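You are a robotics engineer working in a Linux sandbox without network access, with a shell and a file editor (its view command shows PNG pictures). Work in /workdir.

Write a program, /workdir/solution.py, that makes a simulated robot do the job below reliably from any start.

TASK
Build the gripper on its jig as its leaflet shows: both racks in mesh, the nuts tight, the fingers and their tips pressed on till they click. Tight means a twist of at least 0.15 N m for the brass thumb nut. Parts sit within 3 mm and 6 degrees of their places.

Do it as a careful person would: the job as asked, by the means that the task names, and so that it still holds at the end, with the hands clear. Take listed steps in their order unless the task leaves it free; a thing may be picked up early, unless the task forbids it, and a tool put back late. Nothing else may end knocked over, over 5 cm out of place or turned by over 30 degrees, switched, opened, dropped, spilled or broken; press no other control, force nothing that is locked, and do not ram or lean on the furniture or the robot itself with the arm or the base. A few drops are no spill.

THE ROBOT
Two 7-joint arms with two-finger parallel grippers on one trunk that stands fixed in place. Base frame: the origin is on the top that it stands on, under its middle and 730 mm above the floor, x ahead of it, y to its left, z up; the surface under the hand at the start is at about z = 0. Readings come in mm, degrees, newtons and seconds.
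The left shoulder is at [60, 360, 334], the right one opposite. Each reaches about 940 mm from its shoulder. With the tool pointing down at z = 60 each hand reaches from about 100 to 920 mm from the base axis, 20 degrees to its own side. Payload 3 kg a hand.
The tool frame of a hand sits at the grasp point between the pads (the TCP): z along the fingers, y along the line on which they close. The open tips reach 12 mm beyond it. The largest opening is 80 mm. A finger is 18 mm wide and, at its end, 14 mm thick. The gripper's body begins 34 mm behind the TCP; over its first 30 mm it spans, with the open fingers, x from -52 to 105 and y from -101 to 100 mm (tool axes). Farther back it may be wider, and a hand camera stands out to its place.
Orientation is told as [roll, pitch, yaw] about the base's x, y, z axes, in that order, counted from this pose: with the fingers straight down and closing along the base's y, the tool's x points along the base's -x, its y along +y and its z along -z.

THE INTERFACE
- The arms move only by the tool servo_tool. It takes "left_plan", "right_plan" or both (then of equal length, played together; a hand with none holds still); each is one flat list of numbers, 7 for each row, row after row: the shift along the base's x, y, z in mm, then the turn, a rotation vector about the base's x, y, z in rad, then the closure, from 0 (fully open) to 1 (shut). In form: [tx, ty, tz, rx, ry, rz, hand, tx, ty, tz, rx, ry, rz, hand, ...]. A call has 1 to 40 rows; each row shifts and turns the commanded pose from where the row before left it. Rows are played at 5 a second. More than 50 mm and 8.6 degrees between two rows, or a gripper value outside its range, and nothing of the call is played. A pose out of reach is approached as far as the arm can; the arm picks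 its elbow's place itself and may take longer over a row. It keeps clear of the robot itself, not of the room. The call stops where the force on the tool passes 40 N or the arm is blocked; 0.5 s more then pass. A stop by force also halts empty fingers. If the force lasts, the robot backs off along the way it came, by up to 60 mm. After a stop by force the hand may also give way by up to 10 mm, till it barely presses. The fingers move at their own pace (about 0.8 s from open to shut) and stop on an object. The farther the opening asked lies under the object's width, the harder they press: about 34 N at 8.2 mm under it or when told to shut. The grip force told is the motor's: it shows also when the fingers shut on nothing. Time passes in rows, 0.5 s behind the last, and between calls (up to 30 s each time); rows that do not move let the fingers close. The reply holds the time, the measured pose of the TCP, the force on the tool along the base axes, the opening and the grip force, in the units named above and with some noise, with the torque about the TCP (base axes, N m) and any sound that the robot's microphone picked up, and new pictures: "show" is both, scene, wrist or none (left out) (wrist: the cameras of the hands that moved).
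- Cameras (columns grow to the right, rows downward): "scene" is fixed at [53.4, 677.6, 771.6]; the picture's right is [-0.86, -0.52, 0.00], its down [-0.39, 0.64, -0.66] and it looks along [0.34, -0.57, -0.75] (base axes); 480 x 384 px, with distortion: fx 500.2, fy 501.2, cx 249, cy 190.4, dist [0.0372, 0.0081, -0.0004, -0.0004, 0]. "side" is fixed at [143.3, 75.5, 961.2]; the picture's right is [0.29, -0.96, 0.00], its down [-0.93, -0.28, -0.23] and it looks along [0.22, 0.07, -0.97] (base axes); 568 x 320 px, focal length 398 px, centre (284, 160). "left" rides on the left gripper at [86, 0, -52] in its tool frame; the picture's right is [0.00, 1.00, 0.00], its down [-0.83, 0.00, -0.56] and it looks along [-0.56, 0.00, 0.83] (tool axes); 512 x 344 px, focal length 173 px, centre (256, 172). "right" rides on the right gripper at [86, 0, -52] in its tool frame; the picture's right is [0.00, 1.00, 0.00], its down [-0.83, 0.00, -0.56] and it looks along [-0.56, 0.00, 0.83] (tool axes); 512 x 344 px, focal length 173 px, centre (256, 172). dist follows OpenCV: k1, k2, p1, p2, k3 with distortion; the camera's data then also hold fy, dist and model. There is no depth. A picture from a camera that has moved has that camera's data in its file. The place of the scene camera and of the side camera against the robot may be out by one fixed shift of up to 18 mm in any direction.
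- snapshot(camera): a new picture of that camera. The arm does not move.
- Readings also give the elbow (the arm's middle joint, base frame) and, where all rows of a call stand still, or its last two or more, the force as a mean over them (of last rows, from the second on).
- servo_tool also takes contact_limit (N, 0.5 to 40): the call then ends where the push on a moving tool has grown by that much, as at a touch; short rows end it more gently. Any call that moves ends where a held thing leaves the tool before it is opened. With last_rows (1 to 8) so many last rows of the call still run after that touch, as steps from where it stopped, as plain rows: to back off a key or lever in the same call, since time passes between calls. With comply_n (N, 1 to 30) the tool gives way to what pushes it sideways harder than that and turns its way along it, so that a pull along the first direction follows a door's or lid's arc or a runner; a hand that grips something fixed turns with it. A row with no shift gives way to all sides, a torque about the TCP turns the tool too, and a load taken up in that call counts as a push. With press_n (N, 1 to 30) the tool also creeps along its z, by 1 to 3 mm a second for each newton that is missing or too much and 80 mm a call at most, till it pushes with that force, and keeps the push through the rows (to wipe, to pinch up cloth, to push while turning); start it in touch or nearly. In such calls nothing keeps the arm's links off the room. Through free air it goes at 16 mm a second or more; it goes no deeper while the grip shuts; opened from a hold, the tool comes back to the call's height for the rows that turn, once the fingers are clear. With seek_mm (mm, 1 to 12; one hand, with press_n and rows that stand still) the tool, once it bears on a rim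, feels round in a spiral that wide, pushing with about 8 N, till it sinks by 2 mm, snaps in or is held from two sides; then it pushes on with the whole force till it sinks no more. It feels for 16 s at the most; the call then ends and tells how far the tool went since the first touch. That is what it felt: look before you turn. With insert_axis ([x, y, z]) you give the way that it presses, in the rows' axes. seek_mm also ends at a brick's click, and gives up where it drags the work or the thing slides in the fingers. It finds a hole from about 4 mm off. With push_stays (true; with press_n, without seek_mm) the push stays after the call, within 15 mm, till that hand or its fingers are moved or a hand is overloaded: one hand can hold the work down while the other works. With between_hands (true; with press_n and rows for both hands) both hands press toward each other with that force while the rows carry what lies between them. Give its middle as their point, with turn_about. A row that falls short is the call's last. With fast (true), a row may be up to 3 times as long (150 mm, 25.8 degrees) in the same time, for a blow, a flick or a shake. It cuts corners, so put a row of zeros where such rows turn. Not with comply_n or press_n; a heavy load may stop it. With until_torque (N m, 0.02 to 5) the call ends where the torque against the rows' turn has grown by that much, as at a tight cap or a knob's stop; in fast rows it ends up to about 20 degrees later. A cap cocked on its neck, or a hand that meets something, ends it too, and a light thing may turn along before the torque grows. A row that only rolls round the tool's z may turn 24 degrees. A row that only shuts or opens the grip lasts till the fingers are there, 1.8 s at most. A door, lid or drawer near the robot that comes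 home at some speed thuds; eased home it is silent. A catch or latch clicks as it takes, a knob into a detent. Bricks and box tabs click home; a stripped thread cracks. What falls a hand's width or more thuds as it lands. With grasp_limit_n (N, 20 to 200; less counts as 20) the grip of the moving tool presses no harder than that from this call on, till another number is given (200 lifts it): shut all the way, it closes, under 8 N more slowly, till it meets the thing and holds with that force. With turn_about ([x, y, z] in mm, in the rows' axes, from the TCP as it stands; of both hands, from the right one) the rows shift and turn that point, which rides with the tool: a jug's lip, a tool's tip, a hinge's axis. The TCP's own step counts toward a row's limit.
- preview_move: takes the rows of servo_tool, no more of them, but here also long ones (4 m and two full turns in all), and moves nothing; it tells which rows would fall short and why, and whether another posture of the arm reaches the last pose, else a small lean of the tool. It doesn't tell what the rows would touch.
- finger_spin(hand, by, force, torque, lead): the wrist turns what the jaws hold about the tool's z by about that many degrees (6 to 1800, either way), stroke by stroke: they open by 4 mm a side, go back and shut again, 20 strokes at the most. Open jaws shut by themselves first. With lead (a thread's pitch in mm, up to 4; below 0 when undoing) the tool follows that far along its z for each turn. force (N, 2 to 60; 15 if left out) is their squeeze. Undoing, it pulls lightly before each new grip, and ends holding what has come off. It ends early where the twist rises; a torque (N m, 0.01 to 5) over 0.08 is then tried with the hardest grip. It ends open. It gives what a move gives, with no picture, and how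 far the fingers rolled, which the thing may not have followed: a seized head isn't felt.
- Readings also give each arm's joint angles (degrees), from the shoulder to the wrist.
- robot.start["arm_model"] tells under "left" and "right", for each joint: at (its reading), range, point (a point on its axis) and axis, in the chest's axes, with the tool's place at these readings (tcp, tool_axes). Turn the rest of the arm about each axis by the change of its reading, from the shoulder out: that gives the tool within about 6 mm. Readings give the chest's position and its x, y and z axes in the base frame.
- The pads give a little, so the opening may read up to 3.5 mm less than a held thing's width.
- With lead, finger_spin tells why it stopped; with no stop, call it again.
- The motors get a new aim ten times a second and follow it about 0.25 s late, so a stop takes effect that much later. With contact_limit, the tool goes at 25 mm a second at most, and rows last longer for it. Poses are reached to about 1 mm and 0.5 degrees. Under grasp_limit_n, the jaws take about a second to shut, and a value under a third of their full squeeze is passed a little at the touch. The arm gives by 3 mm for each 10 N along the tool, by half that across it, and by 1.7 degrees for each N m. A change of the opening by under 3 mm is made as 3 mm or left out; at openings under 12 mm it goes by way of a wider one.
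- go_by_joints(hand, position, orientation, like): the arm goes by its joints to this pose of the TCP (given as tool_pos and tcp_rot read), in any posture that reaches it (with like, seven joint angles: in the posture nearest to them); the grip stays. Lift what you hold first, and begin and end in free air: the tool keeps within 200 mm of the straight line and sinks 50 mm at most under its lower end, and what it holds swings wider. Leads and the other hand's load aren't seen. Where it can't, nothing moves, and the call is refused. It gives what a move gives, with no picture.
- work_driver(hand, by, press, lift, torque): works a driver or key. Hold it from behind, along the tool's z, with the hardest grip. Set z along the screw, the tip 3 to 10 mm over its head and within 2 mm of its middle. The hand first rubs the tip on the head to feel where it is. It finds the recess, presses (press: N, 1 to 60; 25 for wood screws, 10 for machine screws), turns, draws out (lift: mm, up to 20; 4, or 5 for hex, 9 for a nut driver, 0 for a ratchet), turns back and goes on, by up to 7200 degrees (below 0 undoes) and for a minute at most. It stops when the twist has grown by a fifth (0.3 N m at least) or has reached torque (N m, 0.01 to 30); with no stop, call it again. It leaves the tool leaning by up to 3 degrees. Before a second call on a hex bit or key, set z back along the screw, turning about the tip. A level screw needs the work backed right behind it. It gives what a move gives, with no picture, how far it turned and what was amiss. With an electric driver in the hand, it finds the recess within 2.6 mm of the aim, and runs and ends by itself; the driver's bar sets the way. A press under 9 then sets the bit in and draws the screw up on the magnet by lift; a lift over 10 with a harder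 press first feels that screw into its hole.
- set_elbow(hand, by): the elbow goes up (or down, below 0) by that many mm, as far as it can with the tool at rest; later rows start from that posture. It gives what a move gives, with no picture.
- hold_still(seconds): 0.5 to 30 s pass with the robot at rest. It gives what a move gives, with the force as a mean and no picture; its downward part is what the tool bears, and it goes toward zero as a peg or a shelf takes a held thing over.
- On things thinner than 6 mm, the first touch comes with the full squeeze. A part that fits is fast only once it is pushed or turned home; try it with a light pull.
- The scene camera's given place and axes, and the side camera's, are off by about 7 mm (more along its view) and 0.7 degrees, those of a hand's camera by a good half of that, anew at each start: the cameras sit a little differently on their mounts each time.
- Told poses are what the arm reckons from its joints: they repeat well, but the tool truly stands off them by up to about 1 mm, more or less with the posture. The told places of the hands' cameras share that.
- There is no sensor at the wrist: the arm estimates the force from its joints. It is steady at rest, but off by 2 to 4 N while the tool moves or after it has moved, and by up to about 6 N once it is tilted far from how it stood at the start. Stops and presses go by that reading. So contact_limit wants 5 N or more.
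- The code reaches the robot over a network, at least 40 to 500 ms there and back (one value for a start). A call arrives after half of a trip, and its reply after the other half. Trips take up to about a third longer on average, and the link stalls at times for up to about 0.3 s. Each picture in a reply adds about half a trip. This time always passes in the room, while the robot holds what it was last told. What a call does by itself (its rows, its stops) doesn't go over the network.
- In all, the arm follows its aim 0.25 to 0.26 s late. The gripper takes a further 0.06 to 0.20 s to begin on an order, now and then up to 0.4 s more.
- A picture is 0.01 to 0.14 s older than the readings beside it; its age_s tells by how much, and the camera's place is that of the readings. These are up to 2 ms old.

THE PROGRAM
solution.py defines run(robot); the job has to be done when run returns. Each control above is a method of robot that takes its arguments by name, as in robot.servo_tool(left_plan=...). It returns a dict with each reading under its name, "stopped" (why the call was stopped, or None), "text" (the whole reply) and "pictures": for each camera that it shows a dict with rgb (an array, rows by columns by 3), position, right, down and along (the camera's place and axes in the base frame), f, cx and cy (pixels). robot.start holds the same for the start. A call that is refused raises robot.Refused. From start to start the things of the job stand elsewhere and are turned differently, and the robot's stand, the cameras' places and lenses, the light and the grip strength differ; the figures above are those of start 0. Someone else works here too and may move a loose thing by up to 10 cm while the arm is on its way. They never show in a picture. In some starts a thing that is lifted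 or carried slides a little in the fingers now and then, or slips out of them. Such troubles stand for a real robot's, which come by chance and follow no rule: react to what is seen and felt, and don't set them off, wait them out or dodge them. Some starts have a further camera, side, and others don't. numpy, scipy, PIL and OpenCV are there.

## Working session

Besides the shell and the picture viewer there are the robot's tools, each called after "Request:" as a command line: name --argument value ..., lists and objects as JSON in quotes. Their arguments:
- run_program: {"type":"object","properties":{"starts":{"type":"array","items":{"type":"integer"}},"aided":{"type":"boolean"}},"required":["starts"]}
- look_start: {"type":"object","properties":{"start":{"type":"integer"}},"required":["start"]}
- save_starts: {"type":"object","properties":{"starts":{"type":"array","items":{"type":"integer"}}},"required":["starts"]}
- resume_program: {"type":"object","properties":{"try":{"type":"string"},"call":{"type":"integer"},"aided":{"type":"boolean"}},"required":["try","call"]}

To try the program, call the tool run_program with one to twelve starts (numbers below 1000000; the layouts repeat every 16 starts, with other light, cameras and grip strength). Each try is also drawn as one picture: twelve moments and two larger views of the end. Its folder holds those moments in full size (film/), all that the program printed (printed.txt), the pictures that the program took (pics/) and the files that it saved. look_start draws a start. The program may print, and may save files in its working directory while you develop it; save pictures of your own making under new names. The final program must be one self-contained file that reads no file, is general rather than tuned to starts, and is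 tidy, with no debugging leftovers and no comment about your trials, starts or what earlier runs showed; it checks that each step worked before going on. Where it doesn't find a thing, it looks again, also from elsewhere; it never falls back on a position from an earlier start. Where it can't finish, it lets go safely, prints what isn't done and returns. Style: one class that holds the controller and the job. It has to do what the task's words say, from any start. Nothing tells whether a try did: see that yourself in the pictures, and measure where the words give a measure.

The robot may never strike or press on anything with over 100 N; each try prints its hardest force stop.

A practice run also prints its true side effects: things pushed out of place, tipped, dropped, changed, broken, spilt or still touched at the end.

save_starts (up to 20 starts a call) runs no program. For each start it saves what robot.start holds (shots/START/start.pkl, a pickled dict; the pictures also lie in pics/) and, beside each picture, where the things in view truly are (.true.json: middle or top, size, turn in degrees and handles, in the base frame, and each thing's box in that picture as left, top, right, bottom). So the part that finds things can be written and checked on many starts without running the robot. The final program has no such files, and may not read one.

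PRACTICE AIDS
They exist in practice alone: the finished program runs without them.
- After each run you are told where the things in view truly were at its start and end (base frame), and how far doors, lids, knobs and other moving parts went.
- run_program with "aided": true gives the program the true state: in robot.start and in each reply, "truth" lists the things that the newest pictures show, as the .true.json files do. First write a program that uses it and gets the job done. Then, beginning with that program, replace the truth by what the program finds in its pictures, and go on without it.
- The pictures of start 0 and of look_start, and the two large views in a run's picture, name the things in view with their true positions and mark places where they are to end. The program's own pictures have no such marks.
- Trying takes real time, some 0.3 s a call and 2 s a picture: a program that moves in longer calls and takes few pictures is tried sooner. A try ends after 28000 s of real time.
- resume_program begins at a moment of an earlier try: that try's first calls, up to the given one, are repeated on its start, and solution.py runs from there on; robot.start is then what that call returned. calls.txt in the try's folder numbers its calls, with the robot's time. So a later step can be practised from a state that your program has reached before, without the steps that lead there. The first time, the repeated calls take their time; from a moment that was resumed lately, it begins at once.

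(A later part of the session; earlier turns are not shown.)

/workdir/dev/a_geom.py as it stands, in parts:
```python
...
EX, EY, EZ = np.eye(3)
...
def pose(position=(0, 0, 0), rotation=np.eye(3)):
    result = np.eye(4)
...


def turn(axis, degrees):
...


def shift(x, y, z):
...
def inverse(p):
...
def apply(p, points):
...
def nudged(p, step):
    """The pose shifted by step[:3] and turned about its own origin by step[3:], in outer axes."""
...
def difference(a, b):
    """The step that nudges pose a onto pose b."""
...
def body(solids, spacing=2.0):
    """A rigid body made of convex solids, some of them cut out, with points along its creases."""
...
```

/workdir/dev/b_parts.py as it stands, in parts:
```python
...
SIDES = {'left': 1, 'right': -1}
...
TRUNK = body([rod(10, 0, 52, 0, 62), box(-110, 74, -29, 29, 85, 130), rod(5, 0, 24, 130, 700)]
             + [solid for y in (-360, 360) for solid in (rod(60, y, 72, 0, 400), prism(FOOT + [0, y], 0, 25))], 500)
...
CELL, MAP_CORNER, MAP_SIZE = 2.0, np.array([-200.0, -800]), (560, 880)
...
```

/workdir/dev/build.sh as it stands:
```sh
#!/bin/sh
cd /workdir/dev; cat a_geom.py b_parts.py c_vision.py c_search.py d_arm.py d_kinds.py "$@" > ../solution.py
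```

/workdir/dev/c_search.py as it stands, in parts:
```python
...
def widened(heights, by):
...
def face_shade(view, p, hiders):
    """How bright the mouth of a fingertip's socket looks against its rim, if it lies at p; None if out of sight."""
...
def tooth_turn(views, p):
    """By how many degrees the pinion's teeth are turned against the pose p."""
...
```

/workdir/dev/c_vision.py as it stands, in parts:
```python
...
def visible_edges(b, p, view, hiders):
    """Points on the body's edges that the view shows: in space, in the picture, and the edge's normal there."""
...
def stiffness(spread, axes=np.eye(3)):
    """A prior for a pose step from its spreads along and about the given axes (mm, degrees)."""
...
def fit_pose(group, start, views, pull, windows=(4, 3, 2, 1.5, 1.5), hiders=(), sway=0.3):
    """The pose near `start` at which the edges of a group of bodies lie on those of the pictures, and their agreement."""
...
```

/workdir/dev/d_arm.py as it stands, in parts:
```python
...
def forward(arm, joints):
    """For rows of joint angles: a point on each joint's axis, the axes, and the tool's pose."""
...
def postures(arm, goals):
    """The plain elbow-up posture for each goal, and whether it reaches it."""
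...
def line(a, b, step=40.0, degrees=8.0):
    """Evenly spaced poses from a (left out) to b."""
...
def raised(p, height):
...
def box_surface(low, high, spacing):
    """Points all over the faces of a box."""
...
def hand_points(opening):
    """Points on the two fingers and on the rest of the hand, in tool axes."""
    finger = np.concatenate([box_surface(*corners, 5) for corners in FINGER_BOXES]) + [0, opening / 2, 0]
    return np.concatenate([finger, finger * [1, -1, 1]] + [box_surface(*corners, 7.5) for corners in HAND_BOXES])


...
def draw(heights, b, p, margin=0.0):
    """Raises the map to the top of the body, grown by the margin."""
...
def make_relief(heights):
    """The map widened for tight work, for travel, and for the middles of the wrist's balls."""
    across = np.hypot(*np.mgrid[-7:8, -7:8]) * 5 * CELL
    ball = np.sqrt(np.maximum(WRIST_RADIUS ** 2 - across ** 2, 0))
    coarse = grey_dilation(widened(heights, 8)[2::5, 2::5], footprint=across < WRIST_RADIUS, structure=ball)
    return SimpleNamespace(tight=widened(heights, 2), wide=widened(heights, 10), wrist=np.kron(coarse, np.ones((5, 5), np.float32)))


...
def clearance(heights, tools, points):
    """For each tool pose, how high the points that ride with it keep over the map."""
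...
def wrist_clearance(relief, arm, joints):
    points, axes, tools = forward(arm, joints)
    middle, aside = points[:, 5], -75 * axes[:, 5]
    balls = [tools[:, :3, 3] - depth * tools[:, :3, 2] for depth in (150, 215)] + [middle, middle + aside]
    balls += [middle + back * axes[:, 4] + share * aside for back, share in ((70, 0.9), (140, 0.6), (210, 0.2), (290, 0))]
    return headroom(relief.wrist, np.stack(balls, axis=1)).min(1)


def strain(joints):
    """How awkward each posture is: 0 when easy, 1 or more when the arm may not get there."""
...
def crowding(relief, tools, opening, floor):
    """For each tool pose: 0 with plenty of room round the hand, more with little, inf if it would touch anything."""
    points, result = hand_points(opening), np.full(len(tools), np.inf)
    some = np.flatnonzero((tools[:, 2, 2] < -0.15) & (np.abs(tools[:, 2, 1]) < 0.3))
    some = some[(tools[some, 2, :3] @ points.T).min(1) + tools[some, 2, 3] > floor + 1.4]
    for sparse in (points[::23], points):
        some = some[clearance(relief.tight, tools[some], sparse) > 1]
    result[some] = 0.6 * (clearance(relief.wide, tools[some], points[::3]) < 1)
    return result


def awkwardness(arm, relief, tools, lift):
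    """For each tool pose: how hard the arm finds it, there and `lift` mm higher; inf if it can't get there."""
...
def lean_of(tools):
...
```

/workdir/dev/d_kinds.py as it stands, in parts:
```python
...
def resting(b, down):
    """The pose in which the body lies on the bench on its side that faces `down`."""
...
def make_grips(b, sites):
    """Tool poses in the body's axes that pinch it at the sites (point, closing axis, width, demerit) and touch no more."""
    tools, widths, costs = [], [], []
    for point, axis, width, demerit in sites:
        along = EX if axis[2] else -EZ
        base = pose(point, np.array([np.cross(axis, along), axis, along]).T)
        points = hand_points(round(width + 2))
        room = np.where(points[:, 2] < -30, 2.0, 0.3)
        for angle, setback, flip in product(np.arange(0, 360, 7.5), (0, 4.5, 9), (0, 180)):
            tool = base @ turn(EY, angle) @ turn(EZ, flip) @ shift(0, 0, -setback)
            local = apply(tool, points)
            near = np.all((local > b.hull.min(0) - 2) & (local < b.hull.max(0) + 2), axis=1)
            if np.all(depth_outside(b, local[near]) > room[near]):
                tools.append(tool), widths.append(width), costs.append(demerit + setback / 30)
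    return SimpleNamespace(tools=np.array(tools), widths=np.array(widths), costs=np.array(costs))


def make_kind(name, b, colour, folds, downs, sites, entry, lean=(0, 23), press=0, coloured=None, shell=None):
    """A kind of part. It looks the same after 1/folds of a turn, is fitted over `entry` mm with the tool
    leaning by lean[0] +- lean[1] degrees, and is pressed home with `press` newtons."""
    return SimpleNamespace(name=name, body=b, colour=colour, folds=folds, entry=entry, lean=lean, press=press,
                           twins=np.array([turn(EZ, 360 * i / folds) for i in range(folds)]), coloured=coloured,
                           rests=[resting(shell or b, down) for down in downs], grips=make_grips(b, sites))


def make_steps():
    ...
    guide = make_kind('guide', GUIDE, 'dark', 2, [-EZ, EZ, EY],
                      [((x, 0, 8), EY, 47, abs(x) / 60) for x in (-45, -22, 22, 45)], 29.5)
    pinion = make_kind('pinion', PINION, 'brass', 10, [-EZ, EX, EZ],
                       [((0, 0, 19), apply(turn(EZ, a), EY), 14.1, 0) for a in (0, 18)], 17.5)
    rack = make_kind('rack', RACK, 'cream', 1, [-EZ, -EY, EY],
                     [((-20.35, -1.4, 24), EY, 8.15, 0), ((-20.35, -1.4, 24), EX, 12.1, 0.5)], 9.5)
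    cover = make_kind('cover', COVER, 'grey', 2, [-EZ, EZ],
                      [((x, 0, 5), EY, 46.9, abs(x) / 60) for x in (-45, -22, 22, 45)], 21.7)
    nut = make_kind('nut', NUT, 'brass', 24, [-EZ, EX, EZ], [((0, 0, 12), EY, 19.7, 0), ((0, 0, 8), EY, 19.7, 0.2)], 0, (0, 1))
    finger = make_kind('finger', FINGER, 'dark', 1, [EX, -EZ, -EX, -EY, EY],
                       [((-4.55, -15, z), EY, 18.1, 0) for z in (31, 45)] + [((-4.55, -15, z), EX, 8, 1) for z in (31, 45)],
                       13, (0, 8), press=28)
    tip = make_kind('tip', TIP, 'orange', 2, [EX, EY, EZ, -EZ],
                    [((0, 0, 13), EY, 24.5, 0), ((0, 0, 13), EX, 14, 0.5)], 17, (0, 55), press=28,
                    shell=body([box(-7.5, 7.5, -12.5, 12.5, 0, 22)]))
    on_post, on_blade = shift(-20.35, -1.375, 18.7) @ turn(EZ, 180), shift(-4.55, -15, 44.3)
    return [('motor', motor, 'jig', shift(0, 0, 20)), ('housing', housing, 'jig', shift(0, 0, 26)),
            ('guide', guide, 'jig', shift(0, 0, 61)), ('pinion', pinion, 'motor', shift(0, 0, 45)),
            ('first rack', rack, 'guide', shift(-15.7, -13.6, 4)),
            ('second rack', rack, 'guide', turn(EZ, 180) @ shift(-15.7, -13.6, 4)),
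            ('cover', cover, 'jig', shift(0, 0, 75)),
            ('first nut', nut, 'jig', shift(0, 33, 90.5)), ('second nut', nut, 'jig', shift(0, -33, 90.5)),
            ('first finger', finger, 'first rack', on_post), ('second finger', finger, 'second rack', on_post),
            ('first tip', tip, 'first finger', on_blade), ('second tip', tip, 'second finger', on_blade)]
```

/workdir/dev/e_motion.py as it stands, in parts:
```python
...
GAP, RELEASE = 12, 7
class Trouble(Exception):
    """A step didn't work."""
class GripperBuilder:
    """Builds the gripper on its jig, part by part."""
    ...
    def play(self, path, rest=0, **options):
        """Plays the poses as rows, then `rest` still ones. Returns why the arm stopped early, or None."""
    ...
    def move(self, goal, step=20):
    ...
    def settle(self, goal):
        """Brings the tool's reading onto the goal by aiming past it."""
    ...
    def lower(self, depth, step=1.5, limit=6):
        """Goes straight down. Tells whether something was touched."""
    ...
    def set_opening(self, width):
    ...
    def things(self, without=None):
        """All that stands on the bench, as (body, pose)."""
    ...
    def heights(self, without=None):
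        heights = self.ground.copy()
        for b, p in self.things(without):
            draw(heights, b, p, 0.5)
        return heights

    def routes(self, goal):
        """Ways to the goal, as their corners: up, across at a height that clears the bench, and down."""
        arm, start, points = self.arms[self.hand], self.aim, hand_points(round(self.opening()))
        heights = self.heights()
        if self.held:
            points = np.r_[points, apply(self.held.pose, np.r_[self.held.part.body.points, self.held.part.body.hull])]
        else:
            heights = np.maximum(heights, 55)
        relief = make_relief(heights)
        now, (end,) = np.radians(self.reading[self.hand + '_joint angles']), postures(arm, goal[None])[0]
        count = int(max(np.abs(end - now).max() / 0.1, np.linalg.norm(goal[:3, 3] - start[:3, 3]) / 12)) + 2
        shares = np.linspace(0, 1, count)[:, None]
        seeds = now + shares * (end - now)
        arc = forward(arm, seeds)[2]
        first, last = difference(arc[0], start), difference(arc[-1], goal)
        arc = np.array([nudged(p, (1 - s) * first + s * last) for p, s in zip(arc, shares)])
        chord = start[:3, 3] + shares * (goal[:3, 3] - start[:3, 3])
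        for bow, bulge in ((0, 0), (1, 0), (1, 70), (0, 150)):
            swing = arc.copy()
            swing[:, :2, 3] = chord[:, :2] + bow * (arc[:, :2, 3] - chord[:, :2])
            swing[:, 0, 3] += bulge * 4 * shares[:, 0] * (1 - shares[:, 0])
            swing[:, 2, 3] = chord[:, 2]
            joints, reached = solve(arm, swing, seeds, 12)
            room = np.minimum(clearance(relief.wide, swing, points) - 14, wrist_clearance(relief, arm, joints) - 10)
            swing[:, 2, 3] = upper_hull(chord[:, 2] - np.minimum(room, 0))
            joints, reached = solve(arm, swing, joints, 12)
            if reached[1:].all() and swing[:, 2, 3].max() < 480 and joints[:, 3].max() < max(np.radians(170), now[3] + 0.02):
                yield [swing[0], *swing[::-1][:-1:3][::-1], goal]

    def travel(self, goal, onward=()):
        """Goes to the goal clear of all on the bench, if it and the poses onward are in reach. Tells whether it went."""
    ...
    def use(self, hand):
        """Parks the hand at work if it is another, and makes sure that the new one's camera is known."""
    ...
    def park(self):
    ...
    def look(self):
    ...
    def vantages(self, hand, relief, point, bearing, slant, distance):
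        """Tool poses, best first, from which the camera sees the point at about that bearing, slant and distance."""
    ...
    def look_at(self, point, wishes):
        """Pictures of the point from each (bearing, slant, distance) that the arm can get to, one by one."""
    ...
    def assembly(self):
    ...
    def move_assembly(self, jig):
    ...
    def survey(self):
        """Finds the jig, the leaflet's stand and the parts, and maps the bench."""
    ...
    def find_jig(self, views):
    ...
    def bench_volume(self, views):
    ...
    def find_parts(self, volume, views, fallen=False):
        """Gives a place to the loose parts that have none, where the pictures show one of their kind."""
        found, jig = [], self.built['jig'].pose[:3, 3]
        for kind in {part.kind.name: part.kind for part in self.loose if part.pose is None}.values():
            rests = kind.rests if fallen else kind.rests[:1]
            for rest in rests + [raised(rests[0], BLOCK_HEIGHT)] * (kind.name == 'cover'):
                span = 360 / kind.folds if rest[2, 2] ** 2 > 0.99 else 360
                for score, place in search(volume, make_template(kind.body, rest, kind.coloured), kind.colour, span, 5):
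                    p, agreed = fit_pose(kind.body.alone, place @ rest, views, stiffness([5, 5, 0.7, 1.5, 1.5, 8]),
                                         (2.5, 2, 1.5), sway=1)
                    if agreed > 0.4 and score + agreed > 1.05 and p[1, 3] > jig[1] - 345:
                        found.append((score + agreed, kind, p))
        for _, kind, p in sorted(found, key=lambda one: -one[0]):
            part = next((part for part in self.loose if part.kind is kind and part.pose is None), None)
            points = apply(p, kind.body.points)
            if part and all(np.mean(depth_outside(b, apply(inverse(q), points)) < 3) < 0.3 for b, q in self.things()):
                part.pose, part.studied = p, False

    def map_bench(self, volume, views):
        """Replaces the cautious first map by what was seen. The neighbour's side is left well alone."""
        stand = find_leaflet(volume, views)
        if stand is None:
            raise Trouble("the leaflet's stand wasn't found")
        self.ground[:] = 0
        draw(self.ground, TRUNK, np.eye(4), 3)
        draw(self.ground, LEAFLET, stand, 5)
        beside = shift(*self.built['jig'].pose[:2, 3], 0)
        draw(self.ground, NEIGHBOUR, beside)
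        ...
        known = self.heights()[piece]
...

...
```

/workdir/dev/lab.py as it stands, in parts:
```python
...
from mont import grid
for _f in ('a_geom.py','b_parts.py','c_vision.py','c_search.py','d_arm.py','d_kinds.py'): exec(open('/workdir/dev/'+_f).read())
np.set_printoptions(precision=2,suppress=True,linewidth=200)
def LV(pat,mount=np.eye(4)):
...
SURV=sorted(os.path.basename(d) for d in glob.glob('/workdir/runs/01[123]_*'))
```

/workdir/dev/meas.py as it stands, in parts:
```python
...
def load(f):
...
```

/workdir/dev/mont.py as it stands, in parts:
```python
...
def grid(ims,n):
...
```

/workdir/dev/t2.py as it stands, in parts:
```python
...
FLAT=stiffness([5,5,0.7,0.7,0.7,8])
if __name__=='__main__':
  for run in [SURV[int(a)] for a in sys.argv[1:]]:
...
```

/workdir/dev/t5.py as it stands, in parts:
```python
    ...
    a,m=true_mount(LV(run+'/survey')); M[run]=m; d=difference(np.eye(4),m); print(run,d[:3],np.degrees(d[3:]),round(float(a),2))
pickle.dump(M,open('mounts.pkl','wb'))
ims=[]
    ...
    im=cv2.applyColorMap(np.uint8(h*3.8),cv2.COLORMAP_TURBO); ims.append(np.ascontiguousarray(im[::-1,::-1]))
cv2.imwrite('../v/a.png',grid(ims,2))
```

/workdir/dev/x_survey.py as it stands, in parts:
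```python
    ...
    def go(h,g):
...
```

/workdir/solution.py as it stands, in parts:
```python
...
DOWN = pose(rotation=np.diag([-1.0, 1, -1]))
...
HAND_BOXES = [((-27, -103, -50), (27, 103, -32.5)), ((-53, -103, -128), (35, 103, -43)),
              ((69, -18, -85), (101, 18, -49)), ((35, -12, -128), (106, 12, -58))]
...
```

```bash
cd /workdir/dev; python - <<'EOF'
s=open('d_kinds.py').read()
s=s.replace('''def make_kind(name, b, colour, folds, downs, sites, entry, lean=(0, 23), press=0, coloured=None, shell=None):
    """A kind of part. It looks the same after 1/folds of a turn, is fitted over `entry` mm with the tool
    leaning by lean[0] +- lean[1] degrees, and is pressed home with `press` newtons."""
    return SimpleNamespace(name=name, body=b, colour=colour, folds=folds, entry=entry, lean=lean, press=press,
                           twins=np.array([turn(EZ, 360 * i / folds) for i in range(folds)]), coloured=coloured,
                           rests=[resting(shell or b, down) for down in downs], grips=make_grips(b, sites))
''','''def make_kind(name, b, colour, folds, downs, sites, entry, lean=23, lowest=0, press=0, coloured=None, shell=None):
    """A kind of part. It looks the same after 1/folds of a turn. It is fitted over `entry` mm, held above
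    `lowest` by a tool that leans by `lean` degrees at most, and is pressed home with `press` newtons."""
    grips = make_grips(b, sites)
    grips.final = (lean_of(grips.tools) < lean) & (grips.tools[:, 2, 3] > lowest)
    return SimpleNamespace(name=name, body=b, colour=colour, folds=folds, entry=entry, press=press, coloured=coloured,
                           twins=np.array([turn(EZ, 360 * i / folds) for i in range(folds)]),
                           rests=np.array([resting(shell or b, down) for down in downs]), grips=grips)
''')
s=s.replace("EY, 19.7, 0.2)], 0, (0, 1))","EY, 19.7, 0.2)],\n                    9.5, lean=1, lowest=20)").replace("13, (0, 8), press=28","13, lean=8, press=28").replace("17, (0, 55), press=28","17, lean=55, press=28").replace("33, 90.5))","33, 81))")
open('d_kinds.py','w').write(s)
s=open('e_motion.py').read()
s=s.replace("rests = kind.rests if fallen else kind.rests[:1]","rests = list(kind.rests if fallen else kind.rests[:1])")
open('e_motion.py','w').write(s)
EOF
cat > f_job.py <<'EOF'

    # ------------------------------------------------------------ planning

    def efforts(self, grips, places, chosen, gap, relief):
        """What it costs to hold a part at the places by the chosen grips, as an array [hand, place, grip]."""
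        tools = (places[:, None] @ grips.tools[chosen]).reshape(-1, 4, 4)
        openings = np.tile(np.round(grips.widths[chosen] + gap), len(places))
        costs = np.tile(grips.costs[chosen], len(places)) / 2 + (lean_of(tools) / 60) ** 2
        floor = places[0, 2, 3] if places[0, 2, 2] > 0.99 else 0
        for opening in np.unique(openings):
            costs[openings == opening] += crowding(relief, tools[openings == opening], int(opening), floor)
        result = np.full((2, len(places), len(chosen)), np.inf)
        for row, (hand, side) in zip(result, SIDES.items()):
            own = np.where(side * tools[:, 1, 3] > -340, costs, np.inf)
            own[own < np.inf] += awkwardness(self.arms[hand], relief, tools[own < np.inf], 50)
            row[:, chosen] = own.reshape(len(places), -1)
        return result

    def free_spots(self, part):
        """Roomy places on the mat, well apart, where the part could be set down."""
        room = CELL * cv2.distanceTransform(np.uint8(self.mat & (self.heights(part) == 0)), cv2.DIST_L2, 3)
        spots = MAP_CORNER + CELL * (np.moveaxis(np.indices(MAP_SIZE), 0, -1) + 0.5)
        away = np.linalg.norm(spots - self.built['jig'].pose[:2, 3] + [80, 0], axis=2)
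        merit = np.where(room > part.body.radius + 10, np.minimum(room, 90) - away / 8, -np.inf)
        found = []
        while len(found) < 7 and merit.max() > -np.inf:
            found.append(spots[np.unravel_index(merit.argmax(), MAP_SIZE)])
            merit[np.linalg.norm(spots - found[-1], axis=2) < 80] = -np.inf
        return found

    def plans(self, part, goal):
        """Ways to take the part, best first: straight to its goal, or else to a spot where a better grip is possible."""
        kind, grips, relief = part.kind, part.kind.grips, make_relief(self.heights(part))
        change = np.array([0.7 * (hand != self.hand) for hand in SIDES])[:, None, None]
        fitting = self.efforts(grips, goal @ kind.twins, grips.final, RELEASE, relief)
        wanted = np.isfinite(fitting).any((0, 1))
        total = self.efforts(grips, part.pose @ kind.twins, wanted, GAP, relief) + change + fitting.min(1, keepdims=True)
        for hand, twin, grip in cheapest(total, 5):
            twins = kind.twins[[i for i, in cheapest(fitting[hand, :, grip], 3)]]
            yield SimpleNamespace(hand=list(SIDES)[hand], twin=kind.twins[twin], grip=grip, twins=twins, spot=None)
        taking = self.efforts(grips, part.pose @ kind.twins, np.ones_like(wanted), GAP, relief) + change
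        rests, holds = usable_grips(kind)
        onward = fitting.min((0, 1))
        for _ in range(3):
            fit_for = (holds & np.isfinite(onward)).any(1)
            shared = holds & np.isfinite(taking).any((0, 1)) & fit_for[:, None]
            if shared.any():
                yield from self.detours(part, rests[shared.any(1)], shared.any(0), taking, onward, relief)
            onward = np.where(holds[fit_for].any(0), 0, np.inf)

    def detours(self, part, rests, shared, taking, onward, relief):
        """Plans that set the part down in one of the rests, judged also by the grip that could follow there."""
        kind, grips = part.kind, part.kind.grips
        places = np.array([shift(*spot, 0) @ turn(EZ, a) @ rest @ shift(*-part.body.middle[:2], 0)
                           for spot in self.free_spots(part) for a in range(0, 360, 30) for rest in rests[:3]])
        if not len(places):
            return
        first = taking.min(1, keepdims=True)
        chosen = np.isin(np.arange(len(shared)), cheapest(np.where(shared, first.min((0, 1)), np.inf), 24))
        total = first + self.efforts(grips, places, chosen, RELEASE, relief)
        found = []
        for place, in cheapest(total.min((0, 2)), 24):
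            (hand, grip), = cheapest(total[:, place], 1)
            then = self.efforts(grips, places[place] @ kind.twins[::kind.folds // 6 or 1], onward < np.inf, GAP, relief) + onward
            then[1 - hand] += 0.7
            found.append((total[hand, place, grip] + then.min(), hand, place, grip))
        for cost, hand, place, grip in sorted(found)[:4]:
            if cost < np.inf:
                yield SimpleNamespace(hand=list(SIDES)[hand], twin=kind.twins[taking[hand, :, grip].argmin()], grip=grip,
                                      spot=places[place])

    # ------------------------------------------------------------ taking and setting down

    def approach(self, tool, height):
        """Goes to `height` over the tool pose by way of a second viewpoint. Returns both pictures, or None."""
        wide, low = widened(self.heights(), 10), raised(tool, height)
        for x, y in ((-50, 20), (0, 50), (0, -50), (0, 0)):
            aside = shift(*(tool[:2, :2] @ (x, y)), 35) @ low
            aside = raised(aside, max(0, 14 - clearance(self.with_margin(wide), aside[None], self.riders())[0]))
            if aside[2, 3] < low[2, 3] + (120 if x or y else 300) and self.travel(aside, [low, tool]):
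                views = [self.look()]
                self.check_loose(views[0], tool[:3, 3])
                return views + [self.look()] if self.travel(low) else None
        return None

    def check_loose(self, view, point):
        """Raises Trouble if a loose part near the point is no longer where it was."""
        for part in self.loose:
            if part.pose is not None and np.linalg.norm(part.pose[:2, 3] - point[:2]) < 200:
                hiders = self.things(part) + [(TRUNK, np.eye(4))]
                shown = len(visible_edges(part.body, part.pose, view, hiders + [(part.body, part.pose)])[0])
                if shown > 0.35 * len(part.body.points):
                    pull = stiffness([2, 2, 1, 1, 1, 4])
                    if fit_pose(part.body.alone, part.pose, [view], pull, (4, 3, 2), hiders)[1] < 0.3:
                        part.pose = None
                        raise Trouble('a %s is not where it was' % part.kind.name)

    def refit(self, part, views):
        """Fits a loose part's pose anew. Raises Trouble if it isn't there."""
        pull = stiffness([3, 3, 1, 1, 1, 1e-2 if part.kind.folds > 2 and part.pose[2, 2] > 0.9 else 6])
        part.pose, agreed = fit_pose(part.body.alone, part.pose, views, pull, (6, 4, 3, 2, 1.5, 1.5), self.things(part))
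        if agreed < 0.45:
            part.pose = None
            raise Trouble('a %s is not where it was' % part.kind.name)

    def study(self, part):
        """Looks closely at what the survey can't tell: how a pinion's teeth stand, which way a tip's socket faces."""
        middle, relief = apply(part.pose, part.body.middle), make_relief(self.heights())
        hands = [hand for hand in (self.hand, *SIDES) if self.vantages(hand, relief, middle, 0, 0, 130)]
        self.use(hands[0] if hands else self.hand)
        views = list(self.look_at(middle, [(0, 0, 130)]))
        if part.kind.name == 'pinion':
            self.refit(part, views)
            part.pose = part.pose @ turn(EZ, tooth_turn(views, part.pose))
        else:
            self.find_socket(part, middle, views)
        part.studied = True

    def find_socket(self, part, middle, views):
        """Turns a lying tip's pose so that its socket is on the side that looks hollow."""
        guesses = [shift(*middle) @ turn(EZ, a) @ shift(*-middle) @ part.pose for a in (0, 90, 180, 270)]
        pull, hiders = stiffness([3, 3, 1, 1, 1, 6]), self.things(part)
        fits = [fit_pose(part.body.alone, p, views, pull, (5, 3, 2, 1.5), hiders) for p in guesses]
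        if max(agreed for _, agreed in fits) < 0.45:
            part.pose = None
            raise Trouble('a tip is not where it was')
        fits.sort(key=lambda fit: -fit[1])
        doubts = []
        for p, agreed in fits:
            bearing = np.degrees(np.arctan2(-p[1, 2], -p[0, 2]))
            shades = [face_shade(view, fit_pose(part.body.alone, p, [view], pull, (3, 2, 1.5), hiders)[0], hiders)
                      for view in self.look_at(middle, [(bearing, 48, 120)])]
            doubts.append(next((shade for shade in shades if shade), 0.75 + fits[0][1] - agreed))
            if doubts[-1] < 0.62:
                break
        part.pose = fits[int(np.argmin(doubts))][0]

    def take(self, part, plan):
        """Grips the part and lifts it. False if the arm can't get there."""
        grip, width = part.kind.grips.tools[plan.grip], part.kind.grips.widths[plan.grip]
        self.use(plan.hand)
        self.closure = 1 - (width + GAP) / 80
        views = self.approach(part.pose @ plan.twin @ grip, 30)
        if not views:
            return False
        self.refit(part, views)
        tool = part.pose @ plan.twin @ grip
        if np.linalg.norm(difference(raised(tool, 30), self.tool()) * [1, 1, 1, 40, 40, 40]) > 9:
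            raise Trouble('the %s lies otherwise than thought' % part.kind.name)
        self.move(raised(tool, 30))
        self.settle(raised(tool, 30))
        if self.lower(24, 4, 8) or self.lower(self.tool()[2, 3] - tool[2, 3]):
            self.move(raised(self.aim, 1.5))
            if self.tool()[2, 3] > tool[2, 3] + 4:
                raise Trouble('the fingers met something over the %s' % part.kind.name)
        slip = difference(np.eye(4), inverse(self.tool()) @ tool) * [1, 0, 1, 0, 1, 0]
        self.set_opening(0)
        if not -4.5 < self.opening() - width < 2.5:
            self.set_opening(width + GAP)
            raise Trouble("the %s wasn't gripped well" % part.kind.name)
        self.held = SimpleNamespace(part=part, pose=nudged(np.eye(4), slip) @ inverse(grip), width=width,
                                    source=part.pose @ plan.twin)
        part.pose = None
        self.move(raised(self.aim, 15), 5)
        return True

    def refit_held(self, views):
        """Fits the held part's pose in the hand anew."""
        riding = [SimpleNamespace(**{**vars(view), 'camera': inverse(view.tool) @ view.camera,
                                     'hiders': [(b, inverse(view.tool) @ p) for b, p in view.hiders[:-1]]}) for view in views]
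        group = [(self.held.part.body, self.held.pose)]
        change, agreed = fit_pose(group, np.eye(4), riding, stiffness([0.4, 0.3, 0.3, 0.5, 0.7, 0.5]), (3, 2, 1.5, 1.5), sway=0.02)
        self.held.pose = change @ self.held.pose
        return agreed

    def release(self):
        """Lets go of the held part where it is, and lifts the hand off it."""
        held, self.held = self.held, None
        held.part.pose = self.tool() @ held.pose
        self.set_opening(held.width + RELEASE)
        self.move(raised(self.aim, 30), 10)

    def set_down(self, place):
        """Sets the held part down on the bench. False if the arm can't get there."""
        part, tool = self.held.part, place @ inverse(self.held.pose)
        if not self.travel(raised(tool, 12), [tool]):
            return False
        if self.lower(16, 1.2, 5):
            self.move(raised(self.aim, 0.5))
        self.release()
        part.pose = shift(*(part.pose - place)[:2, 3], 0) @ place
        return True

    # ------------------------------------------------------------ fitting

    def refit_assembly(self, views, seat):
        """Fits all that is built as one, and then the seat of the next part by itself."""
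        jig = self.built['jig']
        self.move_assembly(fit_pose(self.assembly(), jig.pose, views, stiffness([1.5, 1.5, 1.5, 0.3, 0.3, 0.5]), (3, 2, 1.5))[0])
        if seat is not jig:
            pull = stiffness([0.5, 0.5, 0.1, 0.1, 0.1, 1e-2 if seat.kind.folds > 2 else 0.5])
            seat.pose, _ = fit_pose(seat.body.alone, seat.pose, views, pull, (2, 1.5, 1.5), self.things(seat), 0.15)

    def tool_over(self, place, height):
        return place @ shift(0, 0, height) @ inverse(self.held.pose)

    def height_over(self, place):
        return (inverse(place) @ self.tool() @ self.held.pose)[2, 3]

    def sink(self, place, height, step):
        """Lowers the held part along its seat's axis to that height. Tells whether it touched before."""
        goal = shift(*place[:3, 2] * min(height - self.height_over(place), -0.1)) @ self.aim
        return bool(self.play(line(self.aim, goal, step), contact_limit=6))

    def push(self, place, force, **options):
        self.play([], 10, press_n=force, insert_axis=(-place[:3, 2]).tolist(), **options)

    def line_up(self, seat, offset, views):
        """Brings the held part just over its place, going by the pictures. Returns that place."""
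        entry = self.held.part.kind.entry
        self.refit_assembly(views, seat)
        self.move(self.tool_over(seat.pose @ offset, entry + 5), 10)
        views = [views[0], self.look()]
        self.refit_held(views)
        self.refit_assembly(views, seat)
        self.settle(self.tool_over(seat.pose @ offset, entry + 5))
        return seat.pose @ offset

    def insert(self, place):
        """Lets the held part down into its place, feeling for the way in where it catches."""
        kind = self.held.part.kind
        if kind.name == 'nut':
            return self.screw_on(place)
        for _ in range(3):
            if not self.sink(place, kind.entry - 3, 1.2) and not self.sink(place, 3, 2.5):
                self.sink(place, -3, 1.2)
            if self.height_over(place) < (kind.entry - 5 if kind.press else 1.8):
                break
            self.push(place, 10, seek_mm=3)
        if kind.press:
            self.push(place, kind.press)

    def screw_on(self, place):
        self.sink(place, 3, 1.2)
        for _ in range(4):
            self.reading = self.robot.finger_spin(hand=self.hand, by=1800, force=15, torque=0.25, lead=1)
            self.aim = self.tool()
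            if self.reading['stopped']:
                break

    def fit(self, name, seat, offset, twins):
        """Fits the held part on its seat and lets go. False if the arm can't get there."""
        part = self.held.part
        for twin in twins:
            views = self.approach(self.tool_over(seat.pose @ offset @ twin, 0), part.kind.entry + 20)
            if views:
                self.insert(self.line_up(seat, offset @ twin, views))
                self.release()
                part.pose = seat.pose @ offset
                self.confirm(part)
                self.built[name] = self.loose.pop([other is part for other in self.loose].index(True))
                return True
        return False

    def confirm(self, part):
        """Looks whether a part that was just let go sits in its place."""
        goal, views = part.pose, [self.look()]
        part.pose, agreed = fit_pose(part.body.alone, goal, views, stiffness([1, 1, 0.3, 0.5, 0.5, 1e-2 if part.kind.folds > 2 else 2]),
                                     (3, 2, 1.5, 1.5), self.things(part))

    def do_step(self, name, kind, seat, offset):
        for _ in range(10):
            try:
                part = next((part for part in self.loose if part.kind is kind and part.pose is not None), None)
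                if part is None:
                    raise Trouble('no %s was found' % kind.name)
                if kind.name in ('pinion', 'tip') and not part.studied:
                    self.study(part)
                plan = next((plan for plan in self.plans(part, seat.pose @ offset) if self.take(part, plan)), None)
                if plan is None:
                    raise Trouble('no way to take the %s' % kind.name)
                if plan.spot is None and self.fit(name, seat, offset, plan.twins):
                    return
                if plan.spot is None or not self.set_down(plan.spot):
                    raise Trouble('no way on with the %s' % kind.name)
            except Trouble as trouble:
                print(name, trouble)
                raise

    def build(self):
        self.survey()
        for name, kind, seat, offset in self.steps:
            self.do_step(name, kind, self.built[seat], offset)
        self.park()


def run(robot):
    GripperBuilder(robot).build()
EOF
cat >> d_kinds.py <<'EOF'


def usable_grips(kind):
    """The ways in which a kind of part can lie, and for each which grips keep the hand off the bench."""
    rests = np.array([rest @ twin for rest in kind.rests for twin in (kind.twins[:1] if rest[2, 2] ** 2 > 0.99 else kind.twins)])
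    tools = rests[:, None] @ kind.grips.tools
    lowest = (tools[..., 2, :3] @ hand_points(30).T).min(-1) + tools[..., 2, 3]
    return rests, (lowest > 1.4) & (tools[..., 2, 2] < -0.15) & (np.abs(tools[..., 2, 1]) < 0.1)


def cheapest(costs, most):
    """The indices of the lowest few finite costs."""
    order = np.argsort(costs, axis=None, kind='stable')[:most]
    return [np.unravel_index(i, costs.shape) for i in order if costs.flat[i] < np.inf]
EOF
python - <<'EOF'
s=open('/workdir/dev/e_motion.py').read()
old=s[s.index('        arm, start, points = self.arms[self.hand], self.aim, hand_points'):s.index('        now, (end,)')]
s=s.replace(old,'''        arm, start, points = self.arms[self.hand], self.aim, self.riders()
        relief = make_relief(self.with_margin(self.heights()))
''')
s=s.replace('''    def routes(self, goal):''','''    def with_margin(self, heights):
        """An empty hand keeps over the height of the parts everywhere, since someone may have moved one."""
        return heights if self.held else np.maximum(heights, 55)

    def riders(self):
        """Points on the hand and on what it holds, in tool axes."""
        points = hand_points(round(max(self.opening(), 0 if self.held else 80 * (1 - self.closure))))
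        if not self.held:
            return points
        return np.r_[points, apply(self.held.pose, np.r_[self.held.part.body.points, self.held.part.body.hull])]

    def routes(self, goal):''')
open('/workdir/dev/e_motion.py','w').write(s)
EOF
cat > t6.py <<'EOF'
from lab import *
import json
for _f in ('e_motion.py',): exec(open('/workdir/dev/e_motion.py').read()+open('/workdir/dev/f_job.py').read())
def fake(k):
    run=SURV[k]; n=int(run.split('start')[1])%16
    st=pickle.load(open(f'/workdir/shots/{n}/start.pkl','rb')); B=GripperBuilder(SimpleNamespace(start=st))
    vs=LV(run+'/survey',pickle.load(open('mounts.pkl','rb'))[run]); B.find_jig(vs); V=B.bench_volume(vs); B.find_parts(V,vs); B.map_bench(V,vs); return B,vs
if __name__=='__main__':
  ims=[]
  for k in map(int,sys.argv[1:]):
    t=time.time(); B,vs=fake(k); print(SURV[k],'missing',[p.kind.name for p in B.loose if p.pose is None],round(time.time()-t,1))
    ims.append(np.ascontiguousarray(cv2.applyColorMap(np.uint8(np.minimum(B.heights()*2.5+30*~B.mat,255)),cv2.COLORMAP_TURBO)[480:50:-1,780:200:-1]))
    for name,kind,seat,off in B.steps:
        part=next((p for p in B.loose if p.kind is kind and p.pose is not None),None); t=time.time(); o=''
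        if part is None: break
        for i in range(4):
            pl=next(B.plans(part,B.built[seat].pose@off),None)
            if pl is None: o+=' NONE'+str(part.pose[:2,3].round()); break
            g=kind.grips.tools[pl.grip]; B.hand=pl.hand; o+=f' {pl.hand[0]}{lean_of(part.pose@pl.twin@g):.0f}'
            if pl.spot is None: o+=f'>{lean_of(g):.0f}'; break
            o+=f'>{lean_of(pl.spot@g):.0f}@{pl.spot[0,3]:.0f},{pl.spot[1,3]:.0f}'; part.pose=pl.spot
        part.pose=B.built[seat].pose@off; B.built[name]=B.loose.pop([x is part for x in B.loose].index(True))
        print(f' {kind.name}{o} ({time.time()-t:.0f}s)',end=';')
    print()
  cv2.imwrite('../v/a.png',grid(ims,2))
EOF
timeout 550 python t6.py 0 4
```

```text
011_start16 missing [] 11.9
 motor l1>0 (0s); housing l38>38@467,429 l0>0 (1s); guide l15>15 (0s); pinion l23>23 (0s); rack l16>15 (0s); rack l0>0 (0s); cover NONE[482.   5.] (0s); nut l1>0 (0s); nut l0>0 (0s); finger NONE[266.  69.] (0s); finger NONE[406.  85.] (0s); tip NONE[290. 165.] (0s); tip NONE[365. -48.] (0s);
012_start20 missing [] 11.3
 motor l0>0 (0s); housing l45>45@305,-83 l0>0 (1s); guide NONE[108. 180.] (0s); pinion l22>23 (1s); rack NONE[442. 177.] (0s); rack r22>23 (0s); cover NONE[432. -95.] (0s); nut l0>0 (0s); nut l1>0 (0s); finger NONE[256. 143.] (0s); finger NONE[209.  25.] (0s); tip NONE[223. -42.] (0s); tip NONE[ 357. -171.] (0s);
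```

```bash
cd /workdir/dev; cat > t7.py <<'EOF'
from t6 import *
B,vs=fake(0)
rel=make_relief(B.heights())
for h in SIDES:
  print(h, np.degrees(B.arms[h].at).round())
  for xy in [(273,350),(400,175),(482,5),(270,248),(373,314)]:
    tools=np.array([shift(*xy,100)@turn(EZ,a)@DOWN for a in range(0,360,45)])
    j,ok=postures(B.arms[h],tools); print(h,xy,ok*1,strain(j),wrist_clearance(rel,B.arms[h],j).round(),np.degrees(j[0]).round())
EOF
python t7.py
```

```text
left [-16. -24.  -0. 145.  -0.  59. -16.]
left (273, 350) [0 0 0 0 0 0 0 0] [1.05 1.05 1.05 1.11 1.05 1.05 1.05 1.05] [75. 75. 75. 36. 75. 75. 75. 75.] [  3. -95.  -0. 170.  -0.  76.   3.]
left (400, 175) [1 1 0 1 1 1 1 1] [0.45 0.45 1.11 0.79 0.45 0.45 0.45 0.45] [100. 100. 100. 100. 100. 100. 100. 100.] [ 29.   3.   0. 158.   0.  18.  29.]
left (482, 5) [1 1 0 1 1 1 1 1] [0.   0.   1.11 0.37 0.   0.   0.   0.  ] [168. 168. 168. 168. 168. 168. 168. 168.] [ 40.  22.   0. 127.   0.  31.  40.]
left (270, 248) [0 0 0 0 0 0 0 0] [1.05 1.05 1.11 1.05 1.05 1.05 1.05 1.05] [79. 79. 79. 79. 79. 79. 79. 79.] [ 28. -38.  -0. 170.   0.  28.  28.]
left (373, 314) [0 0 0 0 0 0 0 0] [1.05 1.05 1.05 1.11 1.05 1.05 1.05 1.05] [160. 160. 160. 160. 160. 160. 160. 160.] [  8.  -6.  -0. 170.   0.  15.   8.]
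right [33. 32.  4. 81. -2. 68. 37.]
right (273, 350) [1 1 1 1 1 1 1 1] [0.   0.   0.   0.   0.   0.   0.8  1.11] [71. 71. 71. 71. 71. 71. 71. 72.] [73. 51.  0. 76. -0. 53. 73.]
right (400, 175) [1 1 1 1 1 1 0 1] [0.   0.   0.   0.   0.   0.   1.11 0.65] [-7. -7. -7. -7. -7. -7. -6. -7.] [ 58.  33.   0. 108.   0.  39.  58.]
right (482, 5) [1 1 1 1 1 1 0 1] [0.   0.   0.   0.   0.   0.34 1.11 0.03] [-30. -30. -30. -30. -30. -30. -42. -30.] [ 41.  23.   0. 126.   0.  31.  41.]
right (270, 248) [1 1 1 1 1 1 1 1] [0.   0.   0.   0.   0.   0.   0.89 1.11] [-13. -13. -13. -13. -13. -13. -13. -13.] [ 71.  34.   0. 106.   0.  40.  71.]
right (373, 314) [1 1 1 1 1 1 1 1] [0.   0.   0.   0.   0.   0.   1.11 0.93] [72. 72. 72. 72. 72. 72. 72. 72.] [65. 51.  0. 76. -0. 53. 65.]
```

View /workdir/v/a.png

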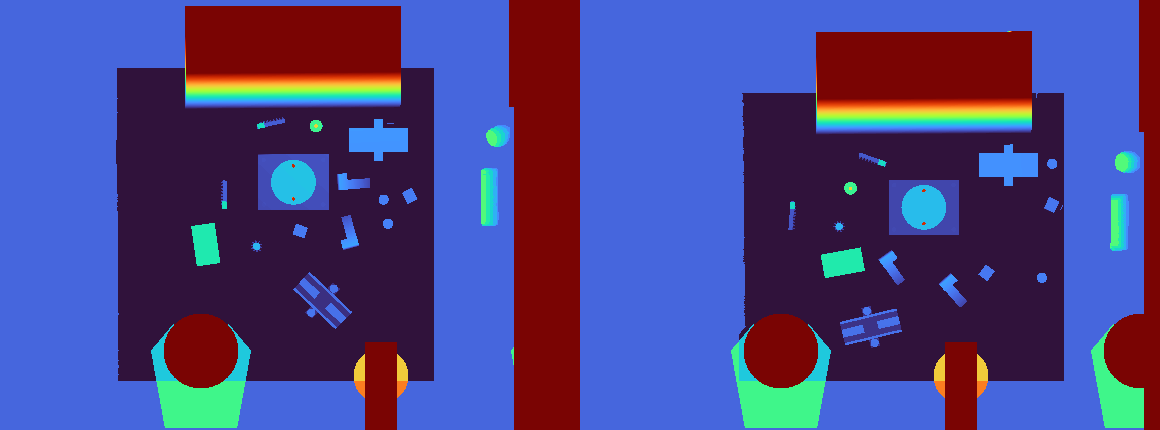

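```bash
cd /workdir/dev; cat > t7.py <<'EOF'
from t6 import *
st=pickle.load(open(f'/workdir/shots/0/start.pkl','rb')); B=GripperBuilder(SimpleNamespace(start=st))
for h in SIDES:
    j,ok=postures(B.arms[h],(shift(482,5,100)@DOWN)[None]); P,A,T=forward(B.arms[h],j); print(h,np.degrees(j).round()); print(np.c_[P[0].round(),A[0]]); print(np.degrees([B.arms[h].low,B.arms[h].high]).round())
EOF
python t7.py
```

```text
left [[ 40.  22.   0. 127.   0.  31.  40.]]
[[ 60.   360.   334.     0.     0.    -1.  ]
 [ 60.   360.   334.     0.64   0.77   0.  ]
 [152.   283.   626.    -0.29   0.24  -0.93]
 [210.   234.   595.     0.64   0.77  -0.  ]
 [415.    62.   307.    -0.39   0.33   0.86]
 [415.    62.   307.     0.64   0.77  -0.  ]
 [482.     5.   200.    -0.     0.     1.  ]]
[[-164.  -99. -164.    6. -164.  -33. -209.]
 [ 164.   99.  164.  174.  164.  179.  119.]]
right [[ 41.  23.   0. 126.   0.  31.  41.]]
[[  60.   -360.    334.      0.      0.      1.  ]
 [  60.   -360.    334.     -0.65    0.76    0.  ]
 [ 154.   -279.    625.      0.3     0.26    0.92]
 [ 211.   -229.    592.     -0.65    0.76    0.  ]
 [ 415.    -53.    307.      0.39    0.34   -0.85]
 [ 415.    -53.    307.     -0.65    0.76    0.  ]
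 [ 482.      5.    200.      0.      0.     -1.  ]]
[[-164.  -99. -164.    6. -164.  -33. -209.]
 [ 164.   99.  164.  174.  164.  179.  119.]]
```

```bash
cd /workdir; ls runs/011_start16/film | head -20; python - <<'EOF'
import cv2,glob,numpy as np
f=sorted(glob.glob('runs/011_start16/film/*'))
a=cv2.imread(f[0]); b=cv2.imread('start0/pics/000_side.png'); print(a.shape,b.shape)
b=cv2.resize(b,(int(b.shape[1]*a.shape[0]/b.shape[0]),a.shape[0]))
cv2.imwrite('v/a.png',np.hstack([a,b]))
EOF
```

```text
00_0s.png
01_5s.png
02_5s.png
03_11s.png
04_11s.png
05_18s.png
06_18s.png
07_25s.png
08_25s.png
09_31s.png
10_31s.png
11_32s.png
(400, 640, 3) (320, 568, 3)
```

View /workdir/v/a.png

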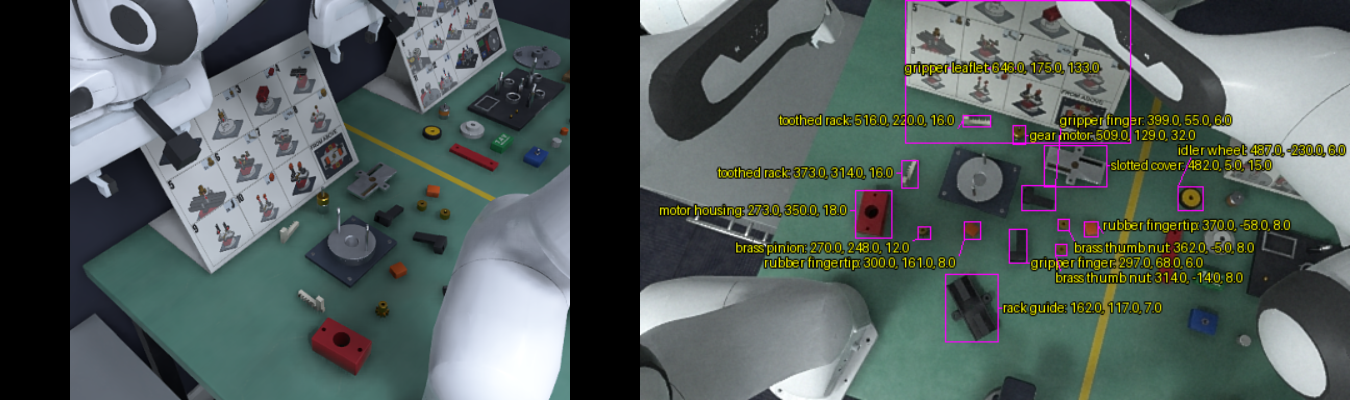

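```bash
cd /workdir/dev; python - <<'EOF'
s=open('d_arm.py').read()
s=s.replace("    middle, aside = points[:, 5], -75 * axes[:, 5]\n","    axes *= np.sign(arm.axes[0, 2])\n    middle, aside = points[:, 5], 75 * axes[:, 5]\n").replace("middle + back * axes[:, 4]","middle - back * axes[:, 4]")
open('d_arm.py','w').write(s)
EOF
cat > t7.py <<'EOF'
from t6 import *
B,vs=fake(0)
for i in (6,9,11):
    name,kind,seat,off=B.steps[i]; part=B.loose[i]; rel=make_relief(B.heights(part)); g=kind.grips
    print(name,part.pose[:3,3],g.final.sum())
    t=B.efforts(g,part.pose@kind.twins,np.ones(len(g.final),bool),GAP,rel)
    ok=np.isfinite(t).any((0,1)); print(' take',ok.sum(),(ok&g.final).sum(),sorted(set(lean_of(g.tools[ok]).round())))
    rests,holds=usable_grips(kind); print(' holds',holds.sum(1),[(h&g.final).sum() for h in holds],[(h&ok).sum() for h in holds])
EOF
python t7.py; timeout 550 python t6.py 0 4
```

```text
cover [482.19   5.32  13.15] 168
 take 0 0 []
 holds [8 0] [np.int64(8), np.int64(0)] [np.int64(0), np.int64(0)]
first finger [266.    68.54  12.24] 64
 take 28 0 [np.float64(83.0), np.float64(90.0), np.float64(98.0), np.float64(105.0), np.float64(113.0), np.float64(120.0), np.float64(128.0)]
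 holds [ 34 344   0  33  80] [np.int64(0), np.int64(64), np.int64(0), np.int64(0), np.int64(0)] [np.int64(28), np.int64(0), np.int64(0), np.int64(0), np.int64(0)]
first tip [289.74 165.35   8.29] 180
 take 14 0 [np.float64(82.0), np.float64(83.0), np.float64(90.0), np.float64(97.0), np.float64(98.0), np.float64(105.0), np.float64(112.0), np.float64(113.0)]
 holds [10 10 42 42 40 88] [np.int64(0), np.int64(0), np.int64(3), np.int64(3), np.int64(0), np.int64(88)] [np.int64(6), np.int64(6), np.int64(0), np.int64(0), np.int64(0), np.int64(0)]
011_start16 missing [] 12.4
 motor l1>0 (0s); housing l38>38@467,429 l0>0 (1s); guide r0>0 (0s); pinion r1>0 (0s); rack r22>23 (0s); rack r0>0 (0s); cover NONE[482.   5.] (0s); nut r1>0 (0s); nut r0>0 (0s); finger NONE[266.  69.] (0s); finger NONE[406.  85.] (0s); tip NONE[290. 165.] (0s); tip NONE[365. -48.] (0s);
012_start20 missing [] 11.7
 motor r0>0 (0s); housing r0>0 (0s); guide NONE[108. 180.] (0s); pinion r1>0 (0s); rack NONE[442. 177.] (0s); rack r1>0 (0s); cover NONE[432. -95.] (0s); nut l0>0 (0s); nut l1>0 (0s); finger NONE[256. 143.] (0s); finger NONE[209.  25.] (0s); tip NONE[223. -42.] (0s); tip NONE[ 357. -171.] (0s);
```

```bash
cd /workdir/dev; python - <<'EOF'
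s=open('d_kinds.py').read()
s=s.replace('''        for angle, setback, flip in product(np.arange(0, 360, 7.5), (0, 4.5, 9), (0, 180)):
            tool = base @ turn(EY, angle) @ turn(EZ, flip) @ shift(0, 0, -setback)
''','''        for angle, (x, z), flip in product(np.arange(0, 360, 7.5), ((0, 0), (0, 4.5), (0, 9), (5.5, 9), (-5.5, 9)), (0, 180)):
            tool = base @ turn(EY, angle) @ turn(EZ, flip) @ shift(-x, 0, -z)
''').replace("demerit + setback / 30","demerit + (abs(x) * 2 + z) / 30")
open('d_kinds.py','w').write(s)
s=open('d_arm.py').read()
s=s.replace("[box_surface(*corners, 7.5) for corners in HAND_BOXES])","[box_surface(*corners, 5 if i == 0 else 8) for i, corners in enumerate(HAND_BOXES)])")
s=s.replace("return SimpleNamespace(tight=widened(heights, 2), wide=widened(heights, 10), wrist","return SimpleNamespace(bare=heights, tight=widened(heights, 4), wide=widened(heights, 10), wrist")
s=s.replace('''        some = some[clearance(relief.tight, tools[some], sparse) > 1]
    result[some] = 0.6 * (clearance(relief.wide, tools[some], points[::3]) < 1)''','''        some = some[clearance(relief.bare, tools[some], sparse) > 0.3]
    result[some] = sum(0.7 * (clearance(heights, tools[some], points[::3]) < 0.3) for heights in (relief.tight, relief.wide))''')
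open('d_arm.py','w').write(s)
s=open('e_motion.py').read()
s=s.replace("draw(heights, b, p, 0.5)","draw(heights, b, p, 1)").replace("LEAFLET, stand, 5)","LEAFLET, stand, 1.5)")
open('e_motion.py','w').write(s)
EOF
timeout 580 python t6.py 0 1 2 3 4 5 6
```

```text
011_start16 missing [] 12.4
 motor l8>7 (0s); housing l38>38@459,395 l0>0 (2s); guide r0>0 (0s); pinion r1>0 (1s); rack r22>23 (0s); rack r0>0 (0s); cover NONE[482.   5.] (0s); nut r1>0 (0s); nut r0>0 (0s); finger r4>4@195,191 r27>75@183,103 r0>0 (2s); finger r27>75@183,103 r0>0 (1s); tip NONE[290. 165.] (0s); tip NONE[365. -48.] (0s);
012_start17 missing [] 12.9
 motor l0>0 (0s); housing r1>0 (0s); guide r0>0 (0s); pinion r1>0 (1s); rack l0>0 (0s); rack r1>0 (0s); cover NONE[482. -44.] (0s); nut l1>0 (0s); nut l52>53@375,-39 l0>0 (3s); finger l28>75@367,-35 l7>7 (2s); finger l5>4@373,-31 l27>75@365,-31 l8>8 (5s); tip NONE[171. 128.] (0s); tip NONE[121.  80.] (0s);
012_start18 missing [] 12.5
 motor r0>0 (1s); housing l0>0 (0s); guide l22>23 (0s); pinion l0>0 (1s); rack l8>8 (0s); rack l8>7 (0s); cover l0>0 (0s); nut l8>7@437,-89 l0>0 (3s); nut r0>0 (0s); finger l35>34@391,249 l27>75@403,237 l8>8 (3s); finger l27>75@313,-77 l0>0 (2s); tip NONE[165.  11.] (0s); tip NONE[296.  78.] (0s);
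012_start19 missing [] 13.3
 motor l7>8 (1s); housing l0>0 (0s); guide r7>7 (0s); pinion r1>0 (1s); rack l1>0 (0s); rack l22>22 (0s); cover l0>0 (0s); nut r1>0 (0s); nut r1>0 (0s); finger r28>75@383,-47 r8>8 (2s); finger NONE[324.  91.] (0s); tip NONE[235. 129.] (0s); tip NONE[230. -26.] (0s);
012_start20 missing [] 11.6
 motor l7>8 (1s); housing r0>0 (0s); guide NONE[108. 180.] (0s); pinion r1>0 (1s); rack l0>0 (0s); rack r1>0 (0s); cover r0>0 (0s); nut l0>0 (0s); nut l1>0 (0s); finger r5>4@223,217 r27>75@149,194 r8>8 (2s); finger r17>18@211,151 l27>75@337,235 r0>0 (3s); tip NONE[223. -42.] (0s); tip NONE[ 357. -171.] (0s);
012_start21 missing [] 12.1
 motor r0>0 (1s); housing l1>0 (0s); guide r0>0 (0s); pinion l23>22 (1s); rack l30>30@319,-23 l0>0 (3s); rack l15>15 (0s); cover l0>0 (0s); nut l1>0 (0s); nut l0>0 (0s); finger l5>4@371,-31 l27>75@285,-27 l0>0 (4s); finger l2>3@293,-11 l27>75@363,-31 l8>8 (4s); tip NONE[291.  90.] (0s); tip NONE[212.  57.] (0s);
012_start22 missing [] 12.3
 motor r7>7 (0s); housing l8>8 (0s); guide l22>22 (0s); pinion r1>0 (1s); rack r15>15 (0s); rack r15>15 (0s); cover r0>0 (0s); nut l1>0 (0s); nut l1>0 (0s); finger r28>75@261,49 r0>0 (1s); finger NONE[482. 140.] (0s); tip NONE[251. -77.] (0s); tip NONE[ 486. -191.] (0s);
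```

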